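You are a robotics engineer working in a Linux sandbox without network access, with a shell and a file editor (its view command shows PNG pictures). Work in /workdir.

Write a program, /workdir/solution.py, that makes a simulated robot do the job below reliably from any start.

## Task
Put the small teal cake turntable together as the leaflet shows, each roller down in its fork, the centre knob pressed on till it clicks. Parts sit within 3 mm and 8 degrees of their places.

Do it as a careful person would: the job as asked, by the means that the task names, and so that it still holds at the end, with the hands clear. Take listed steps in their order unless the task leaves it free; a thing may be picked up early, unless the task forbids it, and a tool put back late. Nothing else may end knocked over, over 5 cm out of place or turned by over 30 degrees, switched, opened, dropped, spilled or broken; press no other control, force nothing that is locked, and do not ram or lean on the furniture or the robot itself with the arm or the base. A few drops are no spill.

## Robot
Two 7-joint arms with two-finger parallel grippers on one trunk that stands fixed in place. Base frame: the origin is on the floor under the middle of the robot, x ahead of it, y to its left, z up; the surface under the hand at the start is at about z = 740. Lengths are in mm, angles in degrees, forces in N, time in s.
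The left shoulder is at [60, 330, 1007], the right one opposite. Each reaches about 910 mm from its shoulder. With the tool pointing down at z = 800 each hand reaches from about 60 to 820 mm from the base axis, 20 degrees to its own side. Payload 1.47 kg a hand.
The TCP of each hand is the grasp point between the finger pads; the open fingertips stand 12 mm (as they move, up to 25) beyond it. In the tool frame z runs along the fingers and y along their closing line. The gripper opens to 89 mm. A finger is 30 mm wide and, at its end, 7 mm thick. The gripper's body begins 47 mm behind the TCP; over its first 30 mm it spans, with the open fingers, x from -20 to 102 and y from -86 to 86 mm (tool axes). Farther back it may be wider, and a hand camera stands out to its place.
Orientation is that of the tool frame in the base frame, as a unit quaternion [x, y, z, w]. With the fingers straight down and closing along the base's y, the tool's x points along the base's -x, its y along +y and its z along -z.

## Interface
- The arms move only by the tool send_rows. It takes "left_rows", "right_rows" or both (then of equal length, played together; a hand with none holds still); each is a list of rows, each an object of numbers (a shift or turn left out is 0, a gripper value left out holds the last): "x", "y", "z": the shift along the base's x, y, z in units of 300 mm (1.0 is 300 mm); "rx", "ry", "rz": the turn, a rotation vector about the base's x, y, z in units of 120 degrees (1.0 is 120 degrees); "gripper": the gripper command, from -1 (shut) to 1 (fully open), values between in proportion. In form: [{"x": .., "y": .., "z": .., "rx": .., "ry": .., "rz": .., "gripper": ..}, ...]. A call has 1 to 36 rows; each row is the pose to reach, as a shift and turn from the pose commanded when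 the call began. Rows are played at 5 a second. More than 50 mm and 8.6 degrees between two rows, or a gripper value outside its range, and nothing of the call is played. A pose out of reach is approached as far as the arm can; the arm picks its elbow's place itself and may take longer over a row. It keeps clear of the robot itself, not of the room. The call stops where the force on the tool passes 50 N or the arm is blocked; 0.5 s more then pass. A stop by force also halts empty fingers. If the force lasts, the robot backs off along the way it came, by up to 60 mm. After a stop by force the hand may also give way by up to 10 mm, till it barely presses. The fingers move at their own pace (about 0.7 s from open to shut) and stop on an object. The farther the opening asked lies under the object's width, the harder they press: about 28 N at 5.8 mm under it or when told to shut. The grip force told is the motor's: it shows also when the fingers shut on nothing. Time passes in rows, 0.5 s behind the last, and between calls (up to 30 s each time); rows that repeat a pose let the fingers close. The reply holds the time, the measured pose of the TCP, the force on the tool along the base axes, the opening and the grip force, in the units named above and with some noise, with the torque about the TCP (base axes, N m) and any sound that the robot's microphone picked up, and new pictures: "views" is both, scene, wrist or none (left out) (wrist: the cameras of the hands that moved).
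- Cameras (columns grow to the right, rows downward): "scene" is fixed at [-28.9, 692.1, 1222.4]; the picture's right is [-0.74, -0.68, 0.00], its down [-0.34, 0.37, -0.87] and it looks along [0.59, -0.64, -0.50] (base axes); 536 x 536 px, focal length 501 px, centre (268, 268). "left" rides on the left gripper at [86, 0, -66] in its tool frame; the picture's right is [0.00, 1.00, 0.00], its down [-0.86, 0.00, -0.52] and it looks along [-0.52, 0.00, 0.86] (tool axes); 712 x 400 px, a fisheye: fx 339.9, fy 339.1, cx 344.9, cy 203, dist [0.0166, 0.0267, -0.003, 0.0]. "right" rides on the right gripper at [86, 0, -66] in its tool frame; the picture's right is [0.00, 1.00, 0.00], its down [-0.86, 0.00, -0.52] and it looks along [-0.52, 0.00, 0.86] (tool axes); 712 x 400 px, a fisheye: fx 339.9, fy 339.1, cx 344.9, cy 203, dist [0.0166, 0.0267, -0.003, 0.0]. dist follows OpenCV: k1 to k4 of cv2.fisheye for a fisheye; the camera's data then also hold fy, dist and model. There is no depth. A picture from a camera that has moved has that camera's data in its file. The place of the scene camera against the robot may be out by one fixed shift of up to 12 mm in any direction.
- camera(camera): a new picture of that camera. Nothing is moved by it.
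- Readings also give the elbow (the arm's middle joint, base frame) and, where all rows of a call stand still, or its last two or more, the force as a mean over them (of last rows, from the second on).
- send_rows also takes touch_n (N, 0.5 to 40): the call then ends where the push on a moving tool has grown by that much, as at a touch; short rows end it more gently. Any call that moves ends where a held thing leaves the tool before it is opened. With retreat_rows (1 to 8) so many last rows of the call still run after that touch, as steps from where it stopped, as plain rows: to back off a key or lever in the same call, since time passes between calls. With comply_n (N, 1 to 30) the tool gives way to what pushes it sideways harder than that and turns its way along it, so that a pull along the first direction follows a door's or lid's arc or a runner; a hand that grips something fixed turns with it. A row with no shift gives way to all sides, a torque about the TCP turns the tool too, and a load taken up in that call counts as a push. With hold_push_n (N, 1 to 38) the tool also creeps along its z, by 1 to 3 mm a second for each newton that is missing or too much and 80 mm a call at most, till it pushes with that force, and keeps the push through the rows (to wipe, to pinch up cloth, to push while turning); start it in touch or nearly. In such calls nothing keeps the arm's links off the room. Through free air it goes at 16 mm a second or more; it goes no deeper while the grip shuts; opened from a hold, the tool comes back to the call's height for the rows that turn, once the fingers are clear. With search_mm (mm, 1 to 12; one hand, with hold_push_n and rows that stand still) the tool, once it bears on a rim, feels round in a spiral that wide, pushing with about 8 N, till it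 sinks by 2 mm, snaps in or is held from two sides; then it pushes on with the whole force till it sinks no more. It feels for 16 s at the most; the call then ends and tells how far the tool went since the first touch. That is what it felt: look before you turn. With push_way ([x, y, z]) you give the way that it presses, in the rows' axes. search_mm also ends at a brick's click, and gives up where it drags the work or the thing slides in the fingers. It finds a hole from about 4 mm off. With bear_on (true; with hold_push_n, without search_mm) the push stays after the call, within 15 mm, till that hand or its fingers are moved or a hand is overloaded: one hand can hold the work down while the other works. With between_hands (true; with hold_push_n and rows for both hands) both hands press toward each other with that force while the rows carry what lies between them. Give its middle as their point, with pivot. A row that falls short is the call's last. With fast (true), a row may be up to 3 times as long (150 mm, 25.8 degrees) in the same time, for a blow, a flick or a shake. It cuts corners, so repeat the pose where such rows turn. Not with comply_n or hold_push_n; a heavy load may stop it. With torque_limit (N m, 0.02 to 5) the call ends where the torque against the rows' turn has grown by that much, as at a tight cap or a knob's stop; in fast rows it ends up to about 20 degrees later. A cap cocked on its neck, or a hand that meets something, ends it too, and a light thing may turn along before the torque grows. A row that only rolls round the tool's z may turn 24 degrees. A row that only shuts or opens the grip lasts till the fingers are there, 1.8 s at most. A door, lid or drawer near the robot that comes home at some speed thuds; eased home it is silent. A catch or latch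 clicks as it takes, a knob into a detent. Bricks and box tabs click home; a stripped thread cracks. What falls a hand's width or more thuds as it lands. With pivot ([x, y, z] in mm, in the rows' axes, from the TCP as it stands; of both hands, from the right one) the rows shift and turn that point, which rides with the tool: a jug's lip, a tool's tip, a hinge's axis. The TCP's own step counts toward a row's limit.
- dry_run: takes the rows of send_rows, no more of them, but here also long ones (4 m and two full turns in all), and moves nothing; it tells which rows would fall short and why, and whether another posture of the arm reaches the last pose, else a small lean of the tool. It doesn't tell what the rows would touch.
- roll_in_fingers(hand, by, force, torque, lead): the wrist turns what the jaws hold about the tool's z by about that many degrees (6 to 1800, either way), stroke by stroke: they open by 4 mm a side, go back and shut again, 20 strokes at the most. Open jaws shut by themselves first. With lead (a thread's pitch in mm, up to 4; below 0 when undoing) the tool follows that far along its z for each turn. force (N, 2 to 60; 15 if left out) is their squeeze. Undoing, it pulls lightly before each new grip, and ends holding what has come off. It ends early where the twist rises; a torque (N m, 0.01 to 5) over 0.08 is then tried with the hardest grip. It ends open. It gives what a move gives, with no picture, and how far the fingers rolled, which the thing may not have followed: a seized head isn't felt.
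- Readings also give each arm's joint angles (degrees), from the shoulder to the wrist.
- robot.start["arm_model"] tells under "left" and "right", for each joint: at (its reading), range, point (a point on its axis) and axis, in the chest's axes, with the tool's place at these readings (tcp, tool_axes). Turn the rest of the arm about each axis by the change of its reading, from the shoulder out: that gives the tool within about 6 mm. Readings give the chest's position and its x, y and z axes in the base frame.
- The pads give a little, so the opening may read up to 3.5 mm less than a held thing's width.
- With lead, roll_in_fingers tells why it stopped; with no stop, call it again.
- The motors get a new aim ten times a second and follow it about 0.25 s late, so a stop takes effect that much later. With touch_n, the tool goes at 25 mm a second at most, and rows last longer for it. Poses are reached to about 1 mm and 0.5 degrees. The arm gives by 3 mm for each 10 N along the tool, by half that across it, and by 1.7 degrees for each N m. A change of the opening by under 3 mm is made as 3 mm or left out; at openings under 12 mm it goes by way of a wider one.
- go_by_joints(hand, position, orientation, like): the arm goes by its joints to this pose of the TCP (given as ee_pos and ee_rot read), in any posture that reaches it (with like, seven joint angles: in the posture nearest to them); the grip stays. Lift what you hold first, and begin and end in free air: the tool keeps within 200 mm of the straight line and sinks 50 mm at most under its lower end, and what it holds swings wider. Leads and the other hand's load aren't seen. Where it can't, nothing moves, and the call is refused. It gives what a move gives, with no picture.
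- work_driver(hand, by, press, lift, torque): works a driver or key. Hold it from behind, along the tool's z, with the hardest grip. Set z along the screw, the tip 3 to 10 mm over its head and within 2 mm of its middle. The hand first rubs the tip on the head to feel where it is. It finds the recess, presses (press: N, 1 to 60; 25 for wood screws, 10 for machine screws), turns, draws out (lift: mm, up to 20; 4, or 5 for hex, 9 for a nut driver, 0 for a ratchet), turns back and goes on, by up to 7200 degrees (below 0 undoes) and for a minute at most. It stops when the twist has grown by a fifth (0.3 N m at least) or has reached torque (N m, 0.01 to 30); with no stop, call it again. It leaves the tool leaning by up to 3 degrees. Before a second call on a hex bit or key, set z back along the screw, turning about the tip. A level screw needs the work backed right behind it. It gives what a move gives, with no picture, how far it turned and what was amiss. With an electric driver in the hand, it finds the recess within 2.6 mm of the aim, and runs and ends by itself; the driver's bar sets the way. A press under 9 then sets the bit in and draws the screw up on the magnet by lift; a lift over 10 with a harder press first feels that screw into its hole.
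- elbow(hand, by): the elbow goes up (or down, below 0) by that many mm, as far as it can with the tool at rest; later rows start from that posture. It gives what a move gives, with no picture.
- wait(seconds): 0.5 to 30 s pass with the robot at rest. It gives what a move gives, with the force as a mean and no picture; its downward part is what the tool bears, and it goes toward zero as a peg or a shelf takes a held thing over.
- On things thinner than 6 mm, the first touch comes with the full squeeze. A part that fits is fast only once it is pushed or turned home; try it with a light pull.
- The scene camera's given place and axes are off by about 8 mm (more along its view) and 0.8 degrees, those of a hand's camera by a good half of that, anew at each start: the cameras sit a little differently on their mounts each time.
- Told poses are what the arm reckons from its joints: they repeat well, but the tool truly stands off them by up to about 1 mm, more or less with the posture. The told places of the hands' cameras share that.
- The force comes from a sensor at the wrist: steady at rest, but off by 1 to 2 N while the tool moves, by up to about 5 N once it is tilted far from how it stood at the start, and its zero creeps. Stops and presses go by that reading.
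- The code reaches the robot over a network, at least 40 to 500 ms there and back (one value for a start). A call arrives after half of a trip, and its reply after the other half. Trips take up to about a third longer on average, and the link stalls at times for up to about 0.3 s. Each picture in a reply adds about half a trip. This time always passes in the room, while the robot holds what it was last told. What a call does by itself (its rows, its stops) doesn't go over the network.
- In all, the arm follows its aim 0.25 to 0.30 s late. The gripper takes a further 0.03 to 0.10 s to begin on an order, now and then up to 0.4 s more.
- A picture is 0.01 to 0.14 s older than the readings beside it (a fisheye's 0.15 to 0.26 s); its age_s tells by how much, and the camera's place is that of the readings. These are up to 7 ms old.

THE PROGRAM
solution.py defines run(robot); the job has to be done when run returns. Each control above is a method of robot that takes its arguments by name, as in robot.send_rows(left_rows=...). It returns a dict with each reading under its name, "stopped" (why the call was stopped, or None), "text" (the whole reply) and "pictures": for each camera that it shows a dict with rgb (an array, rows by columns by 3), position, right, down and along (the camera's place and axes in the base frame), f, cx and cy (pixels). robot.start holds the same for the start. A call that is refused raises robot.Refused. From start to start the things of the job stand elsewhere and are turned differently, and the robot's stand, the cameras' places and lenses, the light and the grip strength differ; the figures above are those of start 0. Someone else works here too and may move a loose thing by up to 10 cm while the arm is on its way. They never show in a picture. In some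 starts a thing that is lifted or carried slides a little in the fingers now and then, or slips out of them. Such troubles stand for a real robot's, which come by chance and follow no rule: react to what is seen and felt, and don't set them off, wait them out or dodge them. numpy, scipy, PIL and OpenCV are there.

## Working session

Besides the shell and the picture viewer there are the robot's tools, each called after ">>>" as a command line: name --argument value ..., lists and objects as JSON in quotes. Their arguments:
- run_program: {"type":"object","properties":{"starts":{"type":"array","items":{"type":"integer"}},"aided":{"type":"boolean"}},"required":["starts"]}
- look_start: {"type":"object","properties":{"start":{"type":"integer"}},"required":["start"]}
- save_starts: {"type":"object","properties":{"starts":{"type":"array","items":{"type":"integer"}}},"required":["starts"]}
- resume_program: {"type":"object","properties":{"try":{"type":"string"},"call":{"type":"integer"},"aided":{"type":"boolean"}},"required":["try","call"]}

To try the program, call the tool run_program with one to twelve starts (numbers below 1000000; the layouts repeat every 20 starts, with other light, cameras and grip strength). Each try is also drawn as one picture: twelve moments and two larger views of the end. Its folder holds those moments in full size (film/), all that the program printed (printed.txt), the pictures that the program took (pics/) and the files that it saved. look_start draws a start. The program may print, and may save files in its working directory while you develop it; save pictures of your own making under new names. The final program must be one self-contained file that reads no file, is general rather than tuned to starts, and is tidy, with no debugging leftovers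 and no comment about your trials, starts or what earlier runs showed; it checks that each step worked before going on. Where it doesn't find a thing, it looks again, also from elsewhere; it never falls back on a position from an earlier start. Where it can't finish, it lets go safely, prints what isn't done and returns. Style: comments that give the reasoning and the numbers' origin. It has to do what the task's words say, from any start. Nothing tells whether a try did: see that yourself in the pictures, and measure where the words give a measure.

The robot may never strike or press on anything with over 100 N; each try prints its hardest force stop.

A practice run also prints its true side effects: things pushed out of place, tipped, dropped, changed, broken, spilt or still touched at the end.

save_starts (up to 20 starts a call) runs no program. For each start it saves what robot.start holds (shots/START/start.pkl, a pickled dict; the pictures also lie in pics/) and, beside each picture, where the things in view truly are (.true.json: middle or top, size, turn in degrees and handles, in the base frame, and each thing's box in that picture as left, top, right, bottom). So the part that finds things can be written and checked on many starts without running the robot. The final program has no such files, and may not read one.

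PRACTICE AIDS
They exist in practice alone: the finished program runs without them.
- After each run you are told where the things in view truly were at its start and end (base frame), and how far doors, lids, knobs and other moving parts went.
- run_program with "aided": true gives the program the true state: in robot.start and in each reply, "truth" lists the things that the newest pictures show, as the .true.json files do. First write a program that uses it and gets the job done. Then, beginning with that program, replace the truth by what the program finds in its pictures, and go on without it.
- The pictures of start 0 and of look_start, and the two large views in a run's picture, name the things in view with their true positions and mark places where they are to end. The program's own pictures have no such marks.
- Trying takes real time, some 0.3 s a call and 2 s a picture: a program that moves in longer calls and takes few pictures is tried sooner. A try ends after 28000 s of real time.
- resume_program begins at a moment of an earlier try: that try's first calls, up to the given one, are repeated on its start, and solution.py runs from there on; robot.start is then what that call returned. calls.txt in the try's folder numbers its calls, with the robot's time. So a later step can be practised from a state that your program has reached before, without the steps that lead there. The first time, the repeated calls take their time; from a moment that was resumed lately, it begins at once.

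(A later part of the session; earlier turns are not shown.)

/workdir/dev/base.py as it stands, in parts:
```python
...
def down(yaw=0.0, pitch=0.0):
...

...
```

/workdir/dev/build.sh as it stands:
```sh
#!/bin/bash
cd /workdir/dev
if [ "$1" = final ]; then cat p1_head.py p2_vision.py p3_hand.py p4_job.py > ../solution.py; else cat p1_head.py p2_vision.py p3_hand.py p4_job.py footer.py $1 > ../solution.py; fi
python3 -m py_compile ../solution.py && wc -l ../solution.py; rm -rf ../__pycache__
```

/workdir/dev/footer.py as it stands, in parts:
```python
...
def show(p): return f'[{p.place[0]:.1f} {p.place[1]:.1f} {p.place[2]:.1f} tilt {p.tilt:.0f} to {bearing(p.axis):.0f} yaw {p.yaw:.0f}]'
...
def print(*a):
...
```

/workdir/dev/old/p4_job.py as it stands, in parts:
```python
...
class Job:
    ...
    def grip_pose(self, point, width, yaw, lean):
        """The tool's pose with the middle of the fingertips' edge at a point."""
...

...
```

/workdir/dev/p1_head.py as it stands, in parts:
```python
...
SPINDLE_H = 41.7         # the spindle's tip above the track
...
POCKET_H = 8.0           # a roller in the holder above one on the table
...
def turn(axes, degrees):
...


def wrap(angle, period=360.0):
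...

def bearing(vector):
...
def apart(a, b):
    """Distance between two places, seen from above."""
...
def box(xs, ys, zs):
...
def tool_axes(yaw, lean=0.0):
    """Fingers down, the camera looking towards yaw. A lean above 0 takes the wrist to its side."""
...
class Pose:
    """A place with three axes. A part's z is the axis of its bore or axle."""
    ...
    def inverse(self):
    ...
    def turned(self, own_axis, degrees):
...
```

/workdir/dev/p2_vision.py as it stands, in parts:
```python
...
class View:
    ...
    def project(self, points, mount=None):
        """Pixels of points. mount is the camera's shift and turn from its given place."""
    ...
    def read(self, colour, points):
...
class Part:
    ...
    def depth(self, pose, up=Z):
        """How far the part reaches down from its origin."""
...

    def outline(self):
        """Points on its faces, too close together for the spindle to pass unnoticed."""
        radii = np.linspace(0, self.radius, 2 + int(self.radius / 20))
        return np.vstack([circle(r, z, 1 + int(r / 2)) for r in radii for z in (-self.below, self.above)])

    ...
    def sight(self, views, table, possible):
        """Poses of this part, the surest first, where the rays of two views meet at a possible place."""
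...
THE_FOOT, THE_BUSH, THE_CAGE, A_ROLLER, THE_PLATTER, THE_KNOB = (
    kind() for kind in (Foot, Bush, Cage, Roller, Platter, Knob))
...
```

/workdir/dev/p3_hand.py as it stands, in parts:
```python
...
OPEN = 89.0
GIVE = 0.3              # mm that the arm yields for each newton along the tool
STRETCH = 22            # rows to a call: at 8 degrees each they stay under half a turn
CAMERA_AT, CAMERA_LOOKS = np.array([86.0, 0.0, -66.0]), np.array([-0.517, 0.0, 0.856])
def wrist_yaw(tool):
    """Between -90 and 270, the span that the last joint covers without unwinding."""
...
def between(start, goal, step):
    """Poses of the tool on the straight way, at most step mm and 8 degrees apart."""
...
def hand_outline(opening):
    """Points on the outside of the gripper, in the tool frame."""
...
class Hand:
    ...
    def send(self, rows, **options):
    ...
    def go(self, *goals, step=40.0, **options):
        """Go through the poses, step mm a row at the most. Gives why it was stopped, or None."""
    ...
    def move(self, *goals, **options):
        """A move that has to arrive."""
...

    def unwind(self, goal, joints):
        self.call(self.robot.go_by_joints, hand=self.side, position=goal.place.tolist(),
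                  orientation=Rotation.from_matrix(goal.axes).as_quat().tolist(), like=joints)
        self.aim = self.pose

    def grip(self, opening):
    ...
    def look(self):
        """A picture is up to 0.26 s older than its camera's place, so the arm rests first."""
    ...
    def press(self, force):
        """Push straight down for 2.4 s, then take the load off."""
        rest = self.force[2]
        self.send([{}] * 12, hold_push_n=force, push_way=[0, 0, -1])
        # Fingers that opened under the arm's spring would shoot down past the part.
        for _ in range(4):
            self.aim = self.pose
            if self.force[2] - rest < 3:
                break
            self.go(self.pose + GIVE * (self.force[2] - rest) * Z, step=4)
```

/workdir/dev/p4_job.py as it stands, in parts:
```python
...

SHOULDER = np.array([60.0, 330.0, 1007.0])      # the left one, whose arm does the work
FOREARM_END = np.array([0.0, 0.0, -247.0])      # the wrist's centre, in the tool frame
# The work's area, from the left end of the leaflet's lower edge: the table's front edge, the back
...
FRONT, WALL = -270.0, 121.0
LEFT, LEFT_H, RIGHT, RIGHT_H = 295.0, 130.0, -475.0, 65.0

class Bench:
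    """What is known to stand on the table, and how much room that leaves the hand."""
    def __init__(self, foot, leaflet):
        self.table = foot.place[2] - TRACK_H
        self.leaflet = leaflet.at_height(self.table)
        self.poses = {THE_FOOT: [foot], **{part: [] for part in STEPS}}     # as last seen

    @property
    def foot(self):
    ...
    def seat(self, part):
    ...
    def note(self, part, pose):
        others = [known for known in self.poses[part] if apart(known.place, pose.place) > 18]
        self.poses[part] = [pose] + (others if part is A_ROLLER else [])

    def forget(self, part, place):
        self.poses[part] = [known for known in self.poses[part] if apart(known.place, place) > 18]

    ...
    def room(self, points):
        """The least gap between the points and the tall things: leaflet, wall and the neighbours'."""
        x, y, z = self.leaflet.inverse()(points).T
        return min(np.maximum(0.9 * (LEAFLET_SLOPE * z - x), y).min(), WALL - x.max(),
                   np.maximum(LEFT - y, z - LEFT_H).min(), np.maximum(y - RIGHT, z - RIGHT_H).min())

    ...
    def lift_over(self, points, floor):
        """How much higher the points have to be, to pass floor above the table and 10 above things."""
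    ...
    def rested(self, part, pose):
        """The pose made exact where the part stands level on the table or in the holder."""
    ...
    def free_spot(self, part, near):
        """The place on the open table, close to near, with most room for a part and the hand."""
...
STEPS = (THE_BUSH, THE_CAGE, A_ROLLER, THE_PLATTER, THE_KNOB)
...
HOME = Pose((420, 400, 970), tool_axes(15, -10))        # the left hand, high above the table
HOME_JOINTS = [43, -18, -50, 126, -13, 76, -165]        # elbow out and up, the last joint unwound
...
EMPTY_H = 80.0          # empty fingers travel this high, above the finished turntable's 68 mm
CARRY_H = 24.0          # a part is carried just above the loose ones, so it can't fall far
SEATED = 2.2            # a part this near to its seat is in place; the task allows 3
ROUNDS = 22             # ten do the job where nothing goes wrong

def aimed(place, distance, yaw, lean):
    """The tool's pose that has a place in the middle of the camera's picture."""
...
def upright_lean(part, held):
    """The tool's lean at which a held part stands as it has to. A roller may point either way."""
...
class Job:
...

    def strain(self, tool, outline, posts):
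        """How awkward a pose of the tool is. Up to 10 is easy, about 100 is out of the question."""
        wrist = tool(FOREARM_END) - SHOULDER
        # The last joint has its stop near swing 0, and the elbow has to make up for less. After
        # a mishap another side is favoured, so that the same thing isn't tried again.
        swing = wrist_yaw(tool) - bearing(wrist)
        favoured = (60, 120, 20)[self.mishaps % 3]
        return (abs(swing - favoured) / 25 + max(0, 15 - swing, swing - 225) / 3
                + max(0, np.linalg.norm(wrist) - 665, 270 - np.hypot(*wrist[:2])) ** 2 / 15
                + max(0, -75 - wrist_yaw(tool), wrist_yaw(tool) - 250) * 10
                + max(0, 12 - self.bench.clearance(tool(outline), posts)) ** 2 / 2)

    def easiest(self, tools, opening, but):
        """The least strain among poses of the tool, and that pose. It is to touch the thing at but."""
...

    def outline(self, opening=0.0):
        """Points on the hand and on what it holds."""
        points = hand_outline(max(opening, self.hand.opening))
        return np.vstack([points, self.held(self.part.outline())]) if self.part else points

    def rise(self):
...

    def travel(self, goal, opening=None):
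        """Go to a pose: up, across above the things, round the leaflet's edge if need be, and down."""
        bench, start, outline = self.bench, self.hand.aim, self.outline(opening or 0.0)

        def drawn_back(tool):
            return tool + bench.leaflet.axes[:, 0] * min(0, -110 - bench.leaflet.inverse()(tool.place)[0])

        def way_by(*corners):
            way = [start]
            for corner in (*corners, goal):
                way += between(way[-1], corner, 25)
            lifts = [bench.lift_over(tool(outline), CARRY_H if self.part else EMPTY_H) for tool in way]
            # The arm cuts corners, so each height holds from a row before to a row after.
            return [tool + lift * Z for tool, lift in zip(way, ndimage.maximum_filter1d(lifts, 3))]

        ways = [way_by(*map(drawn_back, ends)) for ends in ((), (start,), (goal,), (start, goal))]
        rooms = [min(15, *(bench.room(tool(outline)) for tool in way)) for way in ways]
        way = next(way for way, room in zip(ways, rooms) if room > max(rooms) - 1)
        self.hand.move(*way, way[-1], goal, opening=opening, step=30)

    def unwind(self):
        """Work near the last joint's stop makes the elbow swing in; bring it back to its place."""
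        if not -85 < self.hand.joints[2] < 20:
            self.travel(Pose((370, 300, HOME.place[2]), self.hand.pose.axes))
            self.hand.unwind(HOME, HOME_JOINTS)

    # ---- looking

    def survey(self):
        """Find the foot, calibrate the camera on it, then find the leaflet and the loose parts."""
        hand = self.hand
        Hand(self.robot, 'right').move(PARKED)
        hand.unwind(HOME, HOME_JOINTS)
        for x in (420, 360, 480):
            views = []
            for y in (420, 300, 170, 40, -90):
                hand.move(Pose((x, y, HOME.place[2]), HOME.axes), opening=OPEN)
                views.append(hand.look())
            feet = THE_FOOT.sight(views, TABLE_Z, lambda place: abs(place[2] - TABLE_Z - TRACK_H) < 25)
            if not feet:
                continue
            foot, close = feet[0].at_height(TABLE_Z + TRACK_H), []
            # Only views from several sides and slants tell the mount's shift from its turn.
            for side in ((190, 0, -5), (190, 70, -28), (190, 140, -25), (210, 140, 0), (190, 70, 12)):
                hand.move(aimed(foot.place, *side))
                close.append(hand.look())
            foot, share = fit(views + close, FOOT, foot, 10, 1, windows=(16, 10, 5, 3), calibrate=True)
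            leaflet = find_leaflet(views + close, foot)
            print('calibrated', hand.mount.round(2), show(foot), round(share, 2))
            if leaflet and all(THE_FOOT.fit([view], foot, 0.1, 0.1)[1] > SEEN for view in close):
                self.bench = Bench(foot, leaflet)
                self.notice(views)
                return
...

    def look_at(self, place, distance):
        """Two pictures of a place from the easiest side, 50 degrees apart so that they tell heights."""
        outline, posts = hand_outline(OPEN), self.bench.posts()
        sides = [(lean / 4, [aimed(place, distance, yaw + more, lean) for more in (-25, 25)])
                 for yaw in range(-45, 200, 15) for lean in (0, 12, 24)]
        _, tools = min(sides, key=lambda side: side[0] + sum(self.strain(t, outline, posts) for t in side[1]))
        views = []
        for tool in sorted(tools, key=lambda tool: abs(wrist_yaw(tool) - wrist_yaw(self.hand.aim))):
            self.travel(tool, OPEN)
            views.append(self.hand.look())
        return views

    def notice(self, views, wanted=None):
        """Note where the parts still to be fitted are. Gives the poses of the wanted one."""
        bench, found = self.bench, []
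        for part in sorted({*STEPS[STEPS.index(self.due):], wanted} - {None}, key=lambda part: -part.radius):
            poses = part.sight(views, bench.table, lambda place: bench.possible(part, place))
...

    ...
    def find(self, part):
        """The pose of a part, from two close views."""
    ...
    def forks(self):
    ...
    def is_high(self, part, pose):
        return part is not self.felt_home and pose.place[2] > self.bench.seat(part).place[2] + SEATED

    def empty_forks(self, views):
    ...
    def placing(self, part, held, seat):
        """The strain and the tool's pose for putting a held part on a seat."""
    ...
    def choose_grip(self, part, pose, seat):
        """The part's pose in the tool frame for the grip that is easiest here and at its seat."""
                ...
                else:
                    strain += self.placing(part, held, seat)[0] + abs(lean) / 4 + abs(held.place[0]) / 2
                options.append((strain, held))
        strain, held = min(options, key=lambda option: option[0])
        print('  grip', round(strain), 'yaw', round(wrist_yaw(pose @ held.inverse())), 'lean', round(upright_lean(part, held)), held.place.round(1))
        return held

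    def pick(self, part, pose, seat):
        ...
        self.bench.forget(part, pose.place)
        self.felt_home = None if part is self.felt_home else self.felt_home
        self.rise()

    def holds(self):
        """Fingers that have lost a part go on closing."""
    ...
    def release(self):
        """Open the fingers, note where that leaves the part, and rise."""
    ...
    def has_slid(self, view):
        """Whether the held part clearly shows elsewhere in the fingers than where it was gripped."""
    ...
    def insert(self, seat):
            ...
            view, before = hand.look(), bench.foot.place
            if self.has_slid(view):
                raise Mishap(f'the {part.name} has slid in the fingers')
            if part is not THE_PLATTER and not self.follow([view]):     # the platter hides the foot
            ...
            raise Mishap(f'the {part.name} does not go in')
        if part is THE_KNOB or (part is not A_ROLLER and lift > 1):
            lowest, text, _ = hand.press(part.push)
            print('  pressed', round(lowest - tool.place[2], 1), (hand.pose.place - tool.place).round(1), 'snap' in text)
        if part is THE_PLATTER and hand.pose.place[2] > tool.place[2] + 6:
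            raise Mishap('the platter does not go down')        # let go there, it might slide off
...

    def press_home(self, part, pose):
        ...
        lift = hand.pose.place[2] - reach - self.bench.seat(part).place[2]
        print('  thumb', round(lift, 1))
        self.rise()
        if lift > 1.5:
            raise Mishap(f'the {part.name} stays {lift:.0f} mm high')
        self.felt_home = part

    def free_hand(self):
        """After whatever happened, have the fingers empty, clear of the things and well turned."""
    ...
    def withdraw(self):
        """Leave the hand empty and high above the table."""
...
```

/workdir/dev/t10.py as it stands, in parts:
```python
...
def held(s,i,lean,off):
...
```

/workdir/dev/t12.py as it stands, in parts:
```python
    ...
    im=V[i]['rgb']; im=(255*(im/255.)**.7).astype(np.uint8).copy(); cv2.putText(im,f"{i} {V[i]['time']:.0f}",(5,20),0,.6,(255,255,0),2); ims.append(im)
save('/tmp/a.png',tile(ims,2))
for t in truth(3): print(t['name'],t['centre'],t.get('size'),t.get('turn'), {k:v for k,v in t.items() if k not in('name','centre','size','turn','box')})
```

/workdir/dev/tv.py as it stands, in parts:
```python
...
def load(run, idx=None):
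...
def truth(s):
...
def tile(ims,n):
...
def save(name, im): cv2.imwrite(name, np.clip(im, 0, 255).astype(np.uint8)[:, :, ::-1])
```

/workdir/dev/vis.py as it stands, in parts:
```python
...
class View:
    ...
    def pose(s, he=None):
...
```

```bash
cd /workdir/dev && sed -n '512,520p' ../runs/021_start2/log.txt | cut -c1-220; sed -n '533,543p;255,262p' ../runs/021_start1/log.txt | cut -c1-220
```

```text
889.8 l n10 {'touch_n': 6} at [515.7  52.9 823.2] yaw 30 lean -0 f [0.1 0.2 0.1] w 21.6 j [68, 29, -41, 111, 25, 49, -136] stopped in row 10 (left hand): the force on the tool changed by as much as was asked; the command
##   lowered [0.2 0.5 2. ] [0.1 0.2 0.1]
892.9 l n12 {'hold_push_n': 37.0, 'push_way': [0, 0, -1]} at [516.9  53.5 817.3] yaw 31 lean -0 f [-15.1  10.2  37. ] w 21.6 j [68, 30, -40, 111, 25, 48, -136] heard: snap
894.2 l n3  at [517.   53.5 817.3] yaw 30 lean -0 f [-4.8  5.6 15.1] w 21.6 j [67, 30, -40, 112, 25, 48, -136] 
895.4 l n2  at [516.9  53.6 817.4] yaw 30 lean -0 f [0.3 3.  4.7] w 21.6 j [67, 29, -40, 112, 25, 48, -135] 
896.3 l n1  at [516.9  53.5 817.4] yaw 30 lean -0 f [0.9 2.6 3.2] w 21.6 j [67, 29, -40, 112, 25, 48, -135] 
897.2 l n1  at [516.9  53.6 817.4] yaw 30 lean -0 f [2.1 2.2 1.1] w 21.6 j [67, 29, -40, 112, 25, 48, -135] 
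##   pressed -3.9 [ 1.4  1.2 -3.8] True
898.3 l n1  at [515.   51.8 817.2] yaw 30 lean -0 f [-0.1 -0.9  2.1] w 31.9 j [67, 29, -39, 112, 25, 48, -136] 
536.2 l n9  at [590.  142.  832.9] yaw 40 lean -0 f [-0.3  0.   0.4] w 24.3 j [36, 28, -19, 104, 11, 50, -128] 
539.9 l n15 {'touch_n': 4} at [591.1 142.1 808.1] yaw 40 lean 0 f [-0.5  0.3  0.8] w 24.3 j [36, 30, -18, 105, 12, 46, -129] stopped in row 15 (left hand): the force on the tool changed by as much as was asked; the comma
543.0 l n12 {'hold_push_n': 30.0, 'push_way': [0, 0, -1]} at [593.8 139.6 804. ] yaw 40 lean 0 f [-9.1  1.3 30. ] w 25.0 j [35, 31, -17, 104, 12, 46, -129] 
544.3 l n3  at [593.2 140.2 803.9] yaw 40 lean 0 f [-2.8 -0.2 15.3] w 24.0 j [35, 31, -17, 105, 12, 46, -129] 
545.4 l n2  at [592.8 140.7 804. ] yaw 40 lean 0 f [ 0.  -0.7  8.5] w 23.7 j [35, 31, -17, 105, 12, 46, -129] 
546.2 l n1  at [592.7 140.9 804.3] yaw 40 lean 0 f [ 1.8 -0.7  5.1] w 24.0 j [35, 30, -17, 105, 12, 45, -129] 
547.1 l n1  at [592.  141.3 804.4] yaw 40 lean 0 f [ 1.2 -0.9  2.8] w 24.0 j [35, 30, -17, 105, 12, 46, -129] 
##   thumb 0.6
##   follow platter [ 0.  -0.1  0.1] 0.9
891.5 l n10 {'touch_n': 6} at [590.3 142.9 822. ] yaw 40 lean -0 f [-0.5  1.1  1.3] w 22.1 j [40, 30, -23, 105, 15, 49, -131] stopped in row 10 (left hand): the force on the tool changed by as much as was asked; the comm
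##   lowered [0.5 0.6 1.6] [-0.5  1.1  1.3]
894.6 l n12 {'hold_push_n': 37.0, 'push_way': [0, 0, -1]} at [591.1 143.4 816.9] yaw 40 lean -0 f [-17.6   6.9  37.2] w 22.1 j [40, 30, -23, 105, 15, 48, -131] 
895.9 l n3  at [591.1 143.4 817. ] yaw 40 lean 0 f [-7.4  3.6 17.7] w 22.1 j [39, 30, -23, 105, 15, 48, -131] 
897.0 l n2  at [591.1 143.4 817. ] yaw 40 lean 0 f [-2.9  2.2  8.9] w 22.1 j [39, 30, -22, 105, 15, 48, -130] 
897.8 l n1  at [591.1 143.4 817.1] yaw 40 lean 0 f [-1.   1.7  5.3] w 22.1 j [39, 30, -22, 105, 15, 48, -130] 
898.7 l n1  at [591.  143.4 817.1] yaw 40 lean 0 f [-0.3  1.3  3.6] w 22.1 j [39, 30, -22, 105, 15, 48, -130] 
##   pressed -3.5 [ 1.2  1.1 -3.3] False
899.8 l n1  at [590.4 141.5 816.8] yaw 40 lean 0 f [ 0.5 -0.4  3.3] w 32.0 j [39, 30, -22, 105, 15, 48, -130] 
900.9 l n2  at [589.4 142.8 842.8] yaw 40 lean -0 f [-0.8  0.3  0.4] w 32.0 j [40, 27, -23, 104, 13, 51, -129] 
```

```bash
cd /workdir/dev && python3 - <<'E'
import re
def sub(f,a,b,n=1):
    s=open(f).read(); assert s.count(a)>=1,(f,a); assert n!=1 or s.count(a)==1,(f,a,s.count(a)); open(f,'w').write(s.replace(a,b))
sub('p3_hand.py',"GIVE = 0.3              # mm that the arm yields for each newton along the tool\n",
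"GIVE = 0.42             # mm that the arm yields for each newton along the tool, as measured\nFIRMEST = 38.0          # the most that hold_push_n takes\nSHOULDER = np.array([60.0, 330.0, 1007.0])      # the left one, whose arm does the work\n")
sub('p4_job.py',"SHOULDER = np.array([60.0, 330.0, 1007.0])      # the left one, whose arm does the work\n","")
sub('p3_hand.py','''        """Push straight down for 2.4 s, then take the load off."""
        rest = self.force[2]
        self.send([{}] * 12, hold_push_n=force, push_way=[0, 0, -1])
''','''        """Push down for 2.4 s, then take the load off."""
        rest = self.force[2]
        # Under load the arm yields away from its shoulder; a slant of 1 in 10 makes up for that.
        inward = (SHOULDER - self.pose.place) * (1, 1, 0)
        way = 0.1 * inward / np.linalg.norm(inward) - Z
        stopped = self.send([{}] * 12, hold_push_n=min(force, FIRMEST), push_way=way.tolist())
        if force > FIRMEST and not stopped:
            self.send([{'z': -GIVE * (force - FIRMEST) / 300}] * 4)
''')
f='p4_job.py'
sub(f,'''        self.poses = {THE_FOOT: [foot], **{part: [] for part in STEPS}}     # as last seen
''','''        self.poses = {THE_FOOT: [foot], **{part: [] for part in STEPS}}     # as last seen
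        self.wall = WALL
''')
sub(f,'''        self.poses[part] = [pose] + (others if part is A_ROLLER else [])
''','''        self.poses[part] = [pose] + (others if part is A_ROLLER else [])
        if part is A_ROLLER and pose.place[2] == self.table + POCKET_H + part.radius:
            self.wall = max(self.wall, self.leaflet.inverse()(pose.place)[0] + BEHIND_ROLLERS)
''')
sub(f,"LEFT, LEFT_H,","BEHIND_ROLLERS = 45.0   # the holder's rim and the gap behind the table: the wall is no nearer\nLEFT, LEFT_H,")
sub(f,"y).min(), WALL - x.max(),","y).min(), self.wall - x.max(),")
sub(f,'''max(0, 15 - swing, swing - 225) / 3''','''max(0, 15 - swing, swing - 225) ** 2 / 40''')
sub(f,'''    def outline(self, opening=0.0):
        """Points on the hand and on what it holds."""
        points = hand_outline(max(opening, self.hand.opening))
''','''    def outline(self):
        """Points on the hand and on what it holds."""
        points = hand_outline(self.hand.opening)
''')
s=open(f).read()
a=s.index('    def travel(self'); b=s.index('    def unwind(self')
s=s[:a]+'''    def travel(self, goal, opening=None):
        """Go to a pose: up, across above the things, round the leaflet's edge if need be, and down."""
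        bench, hand = self.bench, self.hand
        # The knuckles spread with the fingers, so these close before the way and open after it.
        if opening is not None and opening < hand.opening - 3:
            hand.grip(opening)
        start, outline = hand.aim, self.outline()

        def drawn_back(tool):
            return tool + bench.leaflet.axes[:, 0] * min(0, -110 - bench.leaflet.inverse()(tool.place)[0])

        def way_by(*corners):
            way = [start]
            for corner in (*corners, goal):
                way += between(way[-1], corner, 25)
            lifts = [bench.lift_over(tool(outline), CARRY_H if self.part else EMPTY_H) for tool in way]
            # The arm cuts corners, so each height holds from a row before to a row after.
            return [tool + lift * Z for tool, lift in zip(way, ndimage.maximum_filter1d(lifts, 3))]

        def cost(way):
            """The rows, and each 4 mm on which less than 15 mm are left, as the leaflet is thin."""
            fine = [tool for pair in zip([start, *way], [*way, goal]) for tool in between(*pair, 4)]
            return len(way) + sum(max(0, 15 - bench.room(tool(outline))) ** 2 for tool in fine) / 10

        way = min((way_by(*map(drawn_back, ends)) for ends in ((), (start,), (goal,), (start, goal))), key=cost)
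        hand.move(*way, way[-1], goal, step=30)
        if opening is not None and opening > hand.opening + 3:
            hand.grip(opening)

'''+s[b:]
a=s.index('    def look_at(self'); b=s.index('    def notice(self')
s=s[:a]+'''    def look_at(self, place, distance):
        """Pictures of a place from the two easiest sides that are far enough apart to tell heights."""
        outline, posts = hand_outline(OPEN), self.bench.posts()
        tools = [aimed(place, distance, yaw, lean) for yaw in range(-45, 225, 10) for lean in (0, 12, 24)]
        strains = np.array([self.strain(tool, outline, posts) + (180 - tool.tilt) / 6 for tool in tools])
        looks = np.array([tool.axes @ CAMERA_LOOKS for tool in tools])
        yaws = np.array([wrist_yaw(tool) for tool in tools])
        costs = strains + strains[:, None] + abs(yaws - yaws[:, None]) / 25
        costs[looks @ looks.T > math.cos(math.radians(23))] = np.inf
        views, pair = [], np.unravel_index(costs.argmin(), costs.shape)
        for index in sorted(pair, key=lambda index: abs(yaws[index] - wrist_yaw(self.hand.aim))):
            self.travel(tools[index], OPEN)
            views.append(self.hand.look())
        return views

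'''+s[b:]
open(f,'w').write(s)
sub(f,'''        hand.unwind(HOME, HOME_JOINTS)
        for x in (420, 360, 480):''','''        hand.unwind(HOME, HOME_JOINTS)
        hand.grip(OPEN)
        for x in (420, 360, 480):''')
sub(f,"HOME.axes), opening=OPEN)","HOME.axes))")
sub(f,'''        return part is not self.felt_home and pose.place[2] > self.bench.seat(part).place[2] + SEATED
''','''        """A knob that has not snapped stands only 2 mm high, too little to be sure of by sight."""
        if part is THE_KNOB:
            return not (self.hand.heard_snap or part is self.felt_home)
        return part is not self.felt_home and pose.place[2] > self.bench.seat(part).place[2] + SEATED
''')
sub(f,'''abs(lean) / 4 + abs(held.place[0]) / 2
''','''abs(lean) / 8 + abs(held.place[0]) / 2
                    strain += 3 * held.place[2]     # the nearer to the fingertips, the less it is held
''')
sub(f,'''        print('  grip', round(strain), 'yaw',''','''        print('  grip', round(strain - 3 * held.place[2]), 'room', round(self.bench.room((pose @ held.inverse())(hand_outline(part.width + 10)))), 'yaw',''')
sub(f,'''        self.felt_home = None if part is self.felt_home else self.felt_home
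''','''        self.felt_home, hand.heard_snap = None, False
''')
sub(f,'''            if self.has_slid(view):
''','''            # Too little shows of a roller between the fingers; one that has slid is felt to stop early.
            if part is not A_ROLLER and self.has_slid(view):
''')
sub(f,'''        if part is THE_KNOB or (part is not A_ROLLER and lift > 1):
            lowest, text, _ = hand.press(part.push)
            print('  pressed', round(lowest - tool.place[2], 1), (hand.pose.place - tool.place).round(1), 'snap' in text)
''','''        if part is not A_ROLLER and lift > 3:
            hand.press(min(part.push, GRIP_BEARS))
            print('  pressed', (hand.pose.place - tool.place).round(1), hand.heard_snap)
''')
sub(f,"ROUNDS = 22 ","GRIP_BEARS = 22.0       # a harder push slides the part in the fingers; the fingertips do the rest\nROUNDS = 22 ")
sub(f,'''        hand.press(part.push)
        lift = hand''','''        hand.press(part.push + (8 if self.mishaps else 0))
        lift = hand''')
sub(f,'''        print('  thumb', round(lift, 1))
        self.rise()
        if lift > 1.5:
''','''        print('  thumb', round(lift, 1), hand.heard_snap)
        self.rise()
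        if lift > 1.5 or (part is THE_KNOB and not hand.heard_snap and (lift > 0.8 or not self.mishaps)):
''')
E
grep -n "felt_home" p4_job.py
```

```text
130:        self.felt_home = None           # the part that the fingers last felt to be home
310:            return not (self.hand.heard_snap or part is self.felt_home)
311:        return part is not self.felt_home and pose.place[2] > self.bench.seat(part).place[2] + SEATED
413:        self.felt_home, hand.heard_snap = None, False
496:        self.felt_home = part
```

```bash
cd /workdir/dev && sed -i 's/if part is not A_ROLLER and lift > 3:/if part is not A_ROLLER and lift > 1:/' p4_job.py && cat > t16.py <<'E'
# offline planner check with a kinematic mock hand
from tv import *
import sys
exec(open('p3_hand.py').read()+open('p4_job.py').read())
_p=print; msgs=[]
def print(*a): msgs.append(' '.join(map(str,a)))
class Mock:
    def __init__(s,job): s.job=job; s.aim=s.pose=HOME; s.opening=OPEN; s.least=99; s.rows=0; s.swing=99; s.far=0
    def move(s,*goals,step=40,**o):
        for g in goals:
            s.rows+=len(between(s.aim,g,step))
            for t in between(s.aim,g,2):
                s.least=min(s.least,s.true.room(t(dense(s.opening))))
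                w=t(FOREARM_END)-SHOULDER; s.swing=min(s.swing,wrist_yaw(t)-bearing(w)); s.far=max(s.far,np.linalg.norm(w))
            s.aim=s.pose=g
    def grip(s,o): s.opening=o
    def look(s): return None
_d={}
def dense(o):
    if o not in _d: _d[o]=hand_outline(o)
    return _d[o]
names={'bronze bush':THE_BUSH,'roller cage':THE_CAGE,'turntable roller':A_ROLLER,'small platter':THE_PLATTER,'centre knob':THE_KNOB}
for s in map(int,sys.argv[1:]):
    T=truth(s); L=[t for t in T if t['name']=='turntable leaflet'][0]
    fr=Pose((*L['centre'][:2],740)).turned('z',L['yaw']+90)@Pose((-72.5,210,0))
    ft=[t for t in T if t['name']=='turntable foot'][0]
    job=Job.__new__(Job); job.part=job.held=None; job.mishaps=0; job.hand=h=Mock(job)
    job.bench=b=h.true=Bench(Pose((*ft['centre'][:2],760.3)),fr)
    for t in T:
        p=names.get(t['name'])
        if p is A_ROLLER: b.note(p,b.rested(p,Pose(t['centre'],turn('ZY',(t['yaw']+90,90)))))
        elif p: b.note(p,Pose((*t['centre'][:2],740+p.below)).turned('z',t['yaw']))
    out=[]; t0=time.time()
    for p in [THE_BUSH,THE_CAGE]+[A_ROLLER]*5+[THE_PLATTER,THE_KNOB]:
        h.least=h.swing=99; h.far=0
        job.look_at(b.foot.place+15*Z,220)
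        pose=min(b.poses[p],key=lambda q:apart(q.place,b.foot.place))
        job.look_at(pose.place,175+0.6*p.radius); l1,sw1=h.least,h.swing; h.least=h.swing=99
        seat=job.forks()[5-len(b.poses[p])] if p is A_ROLLER else b.seat(p)
        held=job.choose_grip(p,pose,seat); tool=pose@held.inverse()
        job.travel(tool+28*Z,p.width+10); h.move(tool); h.grip(p.width); job.part,job.held=p,held; b.forget(p,pose.place); job.rise()
        st,tl=job.placing(p,held,seat); job.travel(tl+(SPINDLE_H+10+p.below-p.seat)*Z); h.move(tl)
        job.part=None; h.grip(p.width+10)
        if p is not A_ROLLER: b.note(p,tl@held)
        job.rise()
        roll=math.degrees(math.asin(tool.axes[2,1])); lean=upright_lean(p,held)
        out.append(f"{p.name[0]}:{msgs[-1].split()[1]} look{l1:.0f}/{sw1:.0f} room{h.least:.0f}/{h.swing:.0f}"+(f" L{lean:.0f}o{held.place[0]:.0f}r{roll:.0f}" if abs(roll)+abs(lean)+abs(held.place[0])>1 and p is not THE_PLATTER else '')+(f' far{h.far:.0f}' if h.far>680 else ''))
    _p(s,' | '.join(out),f'rows {h.rows} {time.time()-t0:.0f}s')
E
python3 t16.py 0 1 2 3 4 5 6 7 8 9 > /tmp/o1 & python3 t16.py 10 11 12 13 14 15 16 17 18 19 > /tmp/o2; wait; cat /tmp/o1 /tmp/o2
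```

```text
0 b:0 look84/4 room99/58 | c:0 look73/52 room72/52 | r:6 look25/52 room16/41 | r:7 look43/41 room23/99 | r:10 look11/52 room21/0 | r:6 look57/10 room33/87 | r:16 look17/49 room20/-5 | p:12 look99/52 room55/60 | k:2 look99/52 room99/53 rows 693 2s
1 b:0 look84/4 room84/52 | c:8 look24/32 room15/32 L18o8r0 | r:11 look12/39 room10/5 | r:8 look24/54 room24/1 | r:13 look11/-5 room11/-5 L10o6r0 | r:13 look27/57 room47/-4 | r:21 look18/17 room13/-2 L10o6r0 | p:16 look99/55 room80/57 | k:0 look80/53 room96/53 rows 709 2s
2 b:0 look28/4 room15/51 | c:5 look39/28 room29/28 L10o6r0 | r:6 look13/58 room13/3 | r:13 look16/54 room36/-2 | r:15 look12/18 room12/1 L25o8r0 | r:17 look16/58 room14/-7 | r:21 look24/12 room12/-5 L18o8r0 | p:14 look65/9 room44/10 | k:4 look78/53 room99/45 L0o-7r0 rows 720 2s
3 b:0 look99/4 room99/52 | c:0 look50/51 room44/51 | r:13 look11/12 room12/-1 L0o-7r-0 | r:16 look13/36 room14/-6 | r:42 look2/-3 room7/-11 L10o8r-7 | r:8 look26/-4 room13/61 L0o7r0 | r:24 look16/16 room11/-8 L10o6r-0 | p:11 look99/60 room30/56 | k:0 look99/55 room99/55 rows 715 2s
4 b:0 look27/4 room15/56 | c:0 look49/55 room36/55 | r:11 look11/40 room16/-1 | r:15 look20/15 room27/-6 | r:22 look10/-15 room11/-15 L18o8r0 | r:14 look16/54 room9/53 L-12o-7r-0 | r:29 look19/14 room11/-9 L25o8r0 | p:12 look99/55 room55/62 | k:0 look99/51 room99/51 rows 703 2s
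5 b:0 look82/4 room80/54 | c:0 look49/53 room18/56 | r:9 look19/51 room18/1 | r:13 look27/52 room11/99 L0o7r0 | r:21 look12/11 room12/-6 L10o6r-0 | r:8 look33/53 room12/99 | r:21 look11/23 room17/-8 L10o6r-0 | p:20 look63/42 room76/-1 | k:0 look81/53 room96/53 rows 716 2s
6 b:2 look82/4 room65/53 | c:0 look82/55 room79/56 | r:7 look23/54 room19/99 | r:32 look14/32 room9/-15 L0o0r7 | r:14 look21/18 room9/84 L0o7r0 | r:56 look12/20 room15/-26 L18o8r-0 | r:43 look16/51 room17/-25 L0o0r7 | p:11 look99/54 room34/62 | k:1 look96/55 room99/48 rows 702 2s
7 b:0 look78/4 room90/57 | c:0 look49/50 room18/50 | r:13 look22/48 room21/-0 | r:15 look17/50 room31/-6 | r:23 look12/29 room25/-4 L25o8r0 | r:22 look13/51 room17/-12 | r:26 look26/11 room17/-9 L18o8r0 | p:11 look99/51 room28/59 | k:3 look71/51 room53/58 rows 749 2s
8 b:0 look84/4 room99/58 | c:0 look99/53 room82/56 | r:4 look11/53 room18/16 | r:4 look39/52 room49/11 | r:4 look15/14 room15/12 | r:9 look59/53 room50/5 | r:4 look15/49 room28/7 | p:12 look99/48 room54/46 | k:0 look80/53 room90/57 rows 683 2s
9 b:0 look82/4 room99/53 | c:0 look49/53 room39/53 | r:9 look12/59 room21/5 | r:10 look26/52 room31/-1 | r:20 look11/20 room12/2 L10o6r0 | r:9 look29/55 room13/33 L0o7r-0 | r:18 look18/22 room15/-4 L10o6r0 | p:12 look99/57 room81/64 | k:1 look26/53 room17/27 rows 726 2s
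10 b:0 look45/4 room32/55 | c:1 look49/52 room11/55 | r:9 look15/44 room15/95 | r:11 look19/52 room8/73 | r:27 look12/2 room11/-12 L0o-7r0 | r:33 look17/20 room12/-20 L10o6r0 | r:15 look22/30 room8/96 L0o7r-0 | p:12 look99/52 room55/47 | k:0 look99/52 room99/52 rows 757 2s
11 b:0 look84/4 room99/51 | c:1 look49/13 room14/13 | r:6 look14/56 room12/43 | r:7 look31/43 room12/99 | r:16 look10/31 room11/-0 L0o-7r0 | r:5 look33/55 room12/69 | r:20 look14/30 room14/-5 L10o6r0 | p:12 look99/56 room58/56 | k:0 look41/19 room15/19 rows 730 2s
12 b:0 look84/4 room95/55 | c:0 look49/56 room26/57 | r:13 look18/56 room9/99 | r:8 look28/51 room11/64 L0o7r0 | r:21 look12/27 room14/-6 L10o6r-0 | r:30 look16/22 room13/-11 L10o6r-0 | r:11 look25/54 room14/99 L-12o-7r0 | p:16 look99/54 room90/64 | k:0 look44/53 room24/57 rows 755 2s
13 b:0 look84/4 room97/60 | c:0 look56/52 room50/57 | r:6 look14/40 room9/17 | r:5 look28/40 room35/10 | r:8 look11/36 room13/9 L0o-7r0 | r:6 look45/9 room21/87 | r:8 look14/40 room18/4 | p:12 look97/52 room53/58 | k:0 look80/52 room92/55 rows 708 2s
14 b:0 look84/4 room99/52 | c:0 look49/53 room14/56 | r:10 look16/39 room12/3 | r:8 look24/52 room12/62 L0o7r0 | r:15 look13/-5 room12/-5 L10o6r0 | r:14 look24/53 room12/99 L0o7r0 | r:24 look16/24 room12/-4 L10o6r0 | p:16 look99/53 room99/62 | k:0 look98/53 room99/55 rows 749 2s
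15 b:0 look81/4 room99/55 | c:0 look58/58 room52/58 | r:6 look21/51 room24/7 | r:6 look38/55 room16/26 | r:7 look15/26 room17/4 | r:9 look50/50 room15/99 | r:9 look15/43 room17/-1 | p:12 look88/51 room55/51 | k:0 look92/51 room99/51 rows 707 2s
16 b:0 look49/4 room36/53 | c:0 look53/51 room48/51 | r:14 look12/21 room12/12 L25o8r0 | r:6 look13/52 room19/5 | r:31 look6/-17 room7/-17 L18o8r0 | r:9 look24/55 room35/-0 | r:15 look14/23 room18/2 L18o8r0 | p:11 look99/57 room70/56 | k:0 look80/57 room95/57 rows 720 2s
17 b:0 look37/4 room32/58 | c:0 look56/29 room52/29 | r:15 look15/34 room11/4 L0o-7r-0 | r:10 look16/54 room22/-1 | r:24 look6/-15 room8/-15 L18o8r-0 | r:14 look16/50 room36/-7 | r:23 look17/14 room23/-6 L25o8r-0 | p:12 look99/56 room59/63 | k:1 look99/54 room99/54 rows 738 2s
18 b:0 look80/4 room94/58 | c:0 look99/59 room92/59 | r:11 look19/46 room13/0 | r:14 look17/51 room26/-5 | r:18 look12/26 room18/-3 L18o8r0 | r:23 look15/55 room19/-10 | r:25 look11/20 room22/-8 L25o8r0 | p:15 look85/58 room24/57 | k:5 look61/53 room49/53 L0o7r0 rows 696 2s
19 b:0 look22/4 room13/52 | c:0 look79/58 room76/58 | r:10 look15/52 room17/52 | r:5 look33/55 room23/66 | r:19 look10/18 room14/-1 L18o8r-0 | r:5 look47/57 room26/42 | r:17 look12/42 room17/-7 | p:23 look99/59 room67/-4 | k:0 look99/58 room99/58 rows 722 2s
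```

```bash
cd /workdir/dev && python3 - <<'E'
def sub(f,a,b,n=1):
    s=open(f).read(); assert s.count(a)>=1,(f,a); assert n!=1 or s.count(a)==1,(f,a,s.count(a)); open(f,'w').write(s.replace(a,b))
f='p4_job.py'
sub(f,'def strain(self, tool, outline, posts):','def strain(self, tool, outline, posts, margin=12):')
sub(f,'max(0, 12 - self.bench.clearance','max(0, margin - self.bench.clearance')
sub(f,'''        tools = [aimed(place, distance, yaw, lean) for yaw in range(-45, 225, 10) for lean in (0, 12, 24)]
        strains = np.array([self.strain(tool, outline, posts) + (180 - tool.tilt) / 6 for tool in tools])
        looks = np.array([tool.axes @ CAMERA_LOOKS for tool in tools])
''','''        # Beside the leaflet, the hand has to stand to the left and see the place off its middle.
        sides = box(range(-45, 225, 10), (0, 12, 24), (0, 50))
        tools = [aimed(place + left * Y, distance, yaw, lean) for yaw, lean, left in sides]
        strains = [self.strain(tool, outline, posts, 22) for tool in tools] + sides @ (0, 0.15, 0.1)
        looks = np.array([place - tool(CAMERA_AT) for tool in tools])
        looks /= np.linalg.norm(looks, axis=1)[:, None]
''')
sub(f,'''        strain, held = min(options,''','''        if DEBUG: _p([(round(s - 3 * h.place[2]), round(s), round(upright_lean(part, h)), h.place.round(1).tolist()) for s, h in sorted(options, key=lambda o: o[0])[:4]])
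        strain, held = min(options,''')
E
sed -i 's/^_p=print; msgs=\[\]/_p=print; msgs=[]; DEBUG=len(sys.argv)<3/' t16.py; python3 t16.py 2; python3 t16.py 3 16 17
```

```text
[(0, 56, 0, [0.0, 0.0, 18.5]), (4, 59, 0, [-7.0, 0.0, 18.5]), (4, 59, 0, [7.0, 0.0, 18.5]), (5, 64, 10, [6.0, 0.0, 19.9])]
[(5, 76, 10, [6.0, 0.0, 23.8]), (8, 79, -12, [-7.0, -0.0, 23.9]), (7, 80, 18, [8.0, 0.0, 24.4]), (7, 83, 25, [8.0, 0.0, 25.3])]
[(6, 65, 0, [0.0, 0.0, 19.5]), (10, 68, 0, [7.0, 0.0, 19.5]), (5, 71, 0, [0.0, 0.0, 22.1]), (11, 73, 10, [6.0, 0.0, 21.0])]
[(13, 72, 0, [0.0, 0.0, 19.5]), (17, 75, 0, [7.0, 0.0, 19.5]), (11, 77, 0, [0.0, 0.0, 22.1]), (14, 80, 0, [7.0, 0.0, 22.1])]
[(15, 82, 25, [8.0, 0.0, 22.2]), (20, 84, 18, [8.0, 0.0, 21.5]), (55, 118, 10, [6.0, 0.0, 21.0]), (70, 140, 10, [8.0, 0.0, 23.3])]
[(17, 76, 0, [0.0, 0.0, 19.5]), (15, 78, -12, [-7.0, 0.0, 21.0]), (21, 79, 0, [-7.0, 0.0, 19.5]), (14, 80, 0, [0.0, 0.0, 22.1])]
[(21, 86, 18, [8.0, 0.0, 21.5]), (22, 89, 25, [8.0, 0.0, 22.2]), (57, 120, 10, [6.0, 0.0, 21.0]), (70, 140, 10, [8.0, 0.0, 23.3])]
[(14, 73, -35, [-13.7, -0.0, 19.8]), (17, 76, -35, [-13.7, -0.0, 19.8])]
[(4, 66, 0, [-7.0, 0.0, 20.5]), (9, 71, 0, [7.0, 0.0, 20.5]), (12, 74, 0, [0.0, 0.0, 20.5]), (12, 78, -12, [-7.0, -0.0, 22.1])]
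2 b:0 look28/4 room15/51 | c:5 look39/28 room29/28 L10o6r0 | r:6 look25/19 room15/3 | r:13 look24/54 room36/-2 | r:15 look12/18 room12/1 L25o8r0 | r:17 look25/58 room14/-7 | r:21 look24/12 room12/-5 L18o8r0 | p:14 look65/9 room44/10 | k:4 look78/53 room99/45 L0o-7r0 rows 689 3s
3 b:0 look99/4 room99/52 | c:0 look50/51 room44/51 | r:13 look19/13 room12/-1 L0o-7r-0 | r:16 look19/36 room18/-6 | r:42 look21/-7 room7/-11 L10o8r-7 | r:8 look26/-4 room13/61 L0o7r0 | r:24 look28/13 room11/-8 L10o6r-0 | p:11 look99/60 room30/56 | k:0 look99/55 room99/55 rows 707 3s
16 b:0 look49/4 room36/53 | c:0 look53/51 room48/51 | r:14 look12/24 room12/12 L25o8r0 | r:6 look17/13 room22/5 | r:31 look20/1 room7/1 L18o8r0 | r:9 look24/55 room35/-0 | r:15 look26/20 room18/2 L18o8r0 | p:11 look99/57 room70/56 | k:0 look80/57 room95/57 rows 708 3s
17 b:0 look37/4 room32/58 | c:0 look56/29 room52/29 | r:15 look10/22 room11/4 L0o-7r-0 | r:10 look22/15 room26/-1 | r:24 look21/3 room8/1 L18o8r-0 | r:14 look33/50 room45/-7 | r:23 look30/10 room23/-6 L25o8r-0 | p:12 look99/56 room59/63 | k:1 look99/54 room99/54 rows 715 3s
```

```bash
cd /workdir/dev && sed -i '/if DEBUG: _p/d' p4_job.py && cat > ex20.py <<'E'

# ---- experiment: topple parts on purpose
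def topple(job, part, pose, end=-55, yaws=None):
    hand = job.hand
    if pose.tilt < 25 or pose.tilt > 155: frames = [Pose(pose.place).turned('z', y) for y in range(0, 360, 10)]
    else: frames = [Pose(pose.place).turned('z', y) for y in (yaws or (bearing(pose.axis), bearing(pose.axis) + 180))]
    g = grip_pose(20 if part is not A_ROLLER else 0, -1, 0, part.depth(pose) - (2.5 if part is not A_ROLLER else 5.5), part.width)
    _, tool = job.easiest([f @ g for f in frames], 32, pose.place)
    job.travel(tool + 28 * Z, 32); hand.go(tool, step=4, touch_n=6); hand.grip(15)
    job.part, job.held = part, hand.pose.inverse() @ pose
    job.bench.forget(part, pose.place); job.rise()
    spot = job.bench.free_spot(part, hand.pose.place)
    tools = [Pose(spot + 20 * Z - a @ job.held.place, a) for a in (tool_axes(y, end) for y in range(-70, 250, 10))]
    _, tool = job.easiest(tools, 32, None)
    tool += (job.bench.table - tool(job.outline())[:, 2].min()) * Z
    job.travel(tool + 12 * Z); hand.go(tool + -2 * Z, step=3, touch_n=4)
    print('toppled', part.name, show(hand.pose @ job.held), hand.opening)
    want = hand.pose @ job.held
    job.release()
    pose = job.find(part)
    if pose.axis @ want.axis < 0 and part is not A_ROLLER: pose = pose.turned('x', 180)
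    print('now', part.name, show(pose))
    return pose
def ends(job, pose):
    for yaw in (0, 180):
        for lean in (12,):
            y = wrap(bearing(pose.axis) + yaw - 90) + 90 if 25 < pose.tilt < 155 else 40 + yaw / 2
            tools = [aimed(pose.place, 180, y + d, lean) for d in (-20, 0, 20)]
            job.travel(job.easiest(tools, OPEN, None)[1], OPEN); job.hand.look(); print('end view', len(_views) - 1, show(pose))
def _run(robot):
    job = Job(robot); job.survey()
    for part in (THE_BUSH, THE_KNOB):
        pose = job.find(part); ends(job, pose)
        pose = topple(job, part, pose); ends(job, pose)
        for _ in range(1):
            # the way that turns it upside down
            want = [y for y in (bearing(pose.axis), bearing(pose.axis) + 180) if (tool_axes(y, -55) @ tool_axes(y, 20).T @ pose.axis)[2] < 0]
            pose = topple(job, part, pose, yaws=want); ends(job, pose)
        job.free_hand()
    pose = topple(job, A_ROLLER, job.find(A_ROLLER), end=-40); ends(job, pose)
    job.withdraw()
E
./build.sh ex20.py
```

```text
1376 ../solution.py
```

>>> run_program --starts '[0]'

```text
start 0: the program ran to its end; ended at 309 s after 181 calls; force stops 0; side effects: none; picture: runs/022_start0/film.png
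truly, at the start (base frame, mm): turntable foot middle [503.0, 128.0, 771.0], turned -84.0 degrees; bronze bush middle [404.0, 7.0, 749.0], turned -75.0 degrees; roller cage middle [487.0, -100.0, 749.0], turned -1.0 degrees; turntable roller middle [623.0, 407.0, 759.0], turned -90.0 degrees; turntable roller middle [623.0, 353.0, 759.0], turned -90.0 degrees; turntable roller middle [622.0, 299.0, 759.0], turned -90.0 degrees; turntable roller middle [681.0, 379.0, 759.0], turned -90.0 degrees; turntable roller middle [680.0, 325.0, 759.0], turned -90.0 degrees; small platter middle [457.0, 342.0, 749.0], turned 100.0 degrees; centre knob middle [485.0, 5.0, 747.0], turned 159.0 degrees; turntable leaflet middle [719.0, 25.0, 883.0], turned -90.0 degrees; cocoa tin middle [382.0, 580.0, 804.0], turned -90.0 degrees; silicone seal middle [545.0, -329.0, 784.0], turned -90.0 degrees; roller holder middle [652.0, 353.0, 746.0], turned -90.0 degrees; nozzle holder middle [545.0, -365.0, 762.0], turned -90.0 degrees; star nozzle middle [545.0, -399.0, 774.0], turned -90.0 degrees
truly, at the end (base frame, mm): turntable foot middle [503.0, 128.0, 771.0], turned -84.0 degrees; bronze bush middle [441.0, 29.0, 749.0], turned -94.0 degrees; roller cage middle [417.0, -125.0, 749.0], turned -4.0 degrees; turntable roller middle [623.0, 407.0, 759.0], turned -90.0 degrees; turntable roller middle [623.0, 353.0, 759.0], turned -90.0 degrees; turntable roller middle [539.0, 460.0, 751.0], turned -76.0 degrees; turntable roller middle [681.0, 379.0, 759.0], turned -90.0 degrees; turntable roller middle [680.0, 325.0, 759.0], turned -90.0 degrees; small platter middle [457.0, 342.0, 749.0], turned 100.0 degrees; centre knob middle [546.0, 14.0, 748.0], turned 63.0 degrees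; cocoa tin middle [382.0, 580.0, 804.0], turned -90.0 degrees; roller holder middle [652.0, 353.0, 746.0], turned -90.0 degrees; nozzle ring middle [435.0, -410.0, 751.0], turned -90.0 degrees; finger grip middle [415.0, -530.0, 753.0], turned -90.0 degrees; choc spread jar middle [622.0, 630.0, 796.0], turned -90.0 degrees; star nozzle middle [545.0, -399.0, 774.0], turned -90.0 degrees
end view 12 [404.2 8.2 749.5 tilt 0 to 98 yaw -0]
end view 13 [404.2 8.2 749.5 tilt 0 to 98 yaw -0]
toppled bush [437.7 25.0 752.5 tilt 75 to 20 yaw 18] 22.0
now bush [441.5 24.4 751.0 tilt 90 to 19 yaw 19]
end view 16 [441.5 24.4 751.0 tilt 90 to 19 yaw 19]
end view 17 [441.5 24.4 751.0 tilt 90 to 19 yaw 19]
toppled bush [437.4 25.1 754.2 tilt 165 to 30 yaw 29] 21.2
now bush [441.2 29.5 749.5 tilt 180 to -166 yaw -180]
end view 20 [441.2 29.5 749.5 tilt 180 to -166 yaw -180]
end view 21 [441.2 29.5 749.5 tilt 180 to -166 yaw -180]
end view 24 [484.5 5.4 747.5 tilt 0 to -17 yaw -0]
end view 25 [484.5 5.4 747.5 tilt 0 to -17 yaw -0]
toppled knob [542.8 9.9 752.3 tilt 75 to 60 yaw 60] 22.0
now knob [547.5 9.7 751.0 tilt 90 to 65 yaw 65]
end view 28 [547.5 9.7 751.0 tilt 90 to 65 yaw 65]
end view 29 [547.5 9.7 751.0 tilt 90 to 65 yaw 65]
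toppled knob [543.0 9.5 753.0 tilt 165 to 60 yaw 60] 22.0
now knob [546.2 14.5 747.5 tilt 180 to -69 yaw -180]
end view 32 [546.2 14.5 747.5 tilt 180 to -69 yaw -180]
end view 33 [546.2 14.5 747.5 tilt 180 to -69 yaw -180]
toppled roller [542.7 460.0 753.1 tilt 50 to 10 yaw 10] 21.6
now roller [622.9 353.0 759.0 tilt 90 to -1 yaw -1]
end view 38 [622.9 353.0 759.0 tilt 90 to -1 yaw -1]
end view 39 [622.9 353.0 759.0 tilt 90 to -1 yaw -1]
```

```bash
cd /workdir/dev && cat > t17.py <<'E'
from tv import *
import re
L=[l for l in open('../runs/022_start0/log.txt') if 'end view' in l][:12]
ims=[]
for l in L:
    i=int(l.split()[3]); p=[float(x) for x in re.search(r'\[(\S+) (\S+) (\S+) tilt',l).groups()]
    v=load('022_start0',[i])[0]; c=v.project(np.array(p))
    im=cv2.resize(cv2.getRectSubPix(v.rgb,(70,70),tuple(map(float,c))),None,fx=3.3,fy=3.3,interpolation=cv2.INTER_CUBIC); im=np.clip(im,0,255).astype(np.uint8).copy()
    cv2.putText(im,str(i),(3,16),0,.6,(255,255,0),2); ims.append(im)
save('/tmp/a.png',tile(ims,6))
E
python3 t17.py; grep '^##' ../runs/022_start0/log.txt | grep -v 'end view'
```

```text
## calibrated [ 2.95 -2.52  4.57 -0.35  0.3  -0.03] [503.5 128.3 760.3 tilt 0 to 0 yaw 0] 0.91
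##   found bush [404.2 8.2 749.5 tilt 0 to 98 yaw -0]
## toppled bush [437.7 25.0 752.5 tilt 75 to 20 yaw 18] 22.0
##   found bush [441.5 24.4 751.0 tilt 90 to 19 yaw 19]
## now bush [441.5 24.4 751.0 tilt 90 to 19 yaw 19]
## toppled bush [437.4 25.1 754.2 tilt 165 to 30 yaw 29] 21.2
##   found bush [441.2 29.5 749.5 tilt 0 to 14 yaw 0]
## now bush [441.2 29.5 749.5 tilt 180 to -166 yaw -180]
##   found knob [484.5 5.4 747.5 tilt 0 to -17 yaw -0]
## toppled knob [542.8 9.9 752.3 tilt 75 to 60 yaw 60] 22.0
##   found knob [547.5 9.7 751.0 tilt 90 to 65 yaw 65]
## now knob [547.5 9.7 751.0 tilt 90 to 65 yaw 65]
## toppled knob [543.0 9.5 753.0 tilt 165 to 60 yaw 60] 22.0
##   found knob [546.2 14.5 747.5 tilt 0 to 111 yaw -0]
## now knob [546.2 14.5 747.5 tilt 180 to -69 yaw -180]
##   found roller [622.3 298.9 759.0 tilt 90 to -1 yaw -1]
## toppled roller [542.7 460.0 753.1 tilt 50 to 10 yaw 10] 21.6
##   found roller [622.9 353.0 759.0 tilt 90 to -1 yaw -1]
## now roller [622.9 353.0 759.0 tilt 90 to -1 yaw -1]
## cpu 24
```

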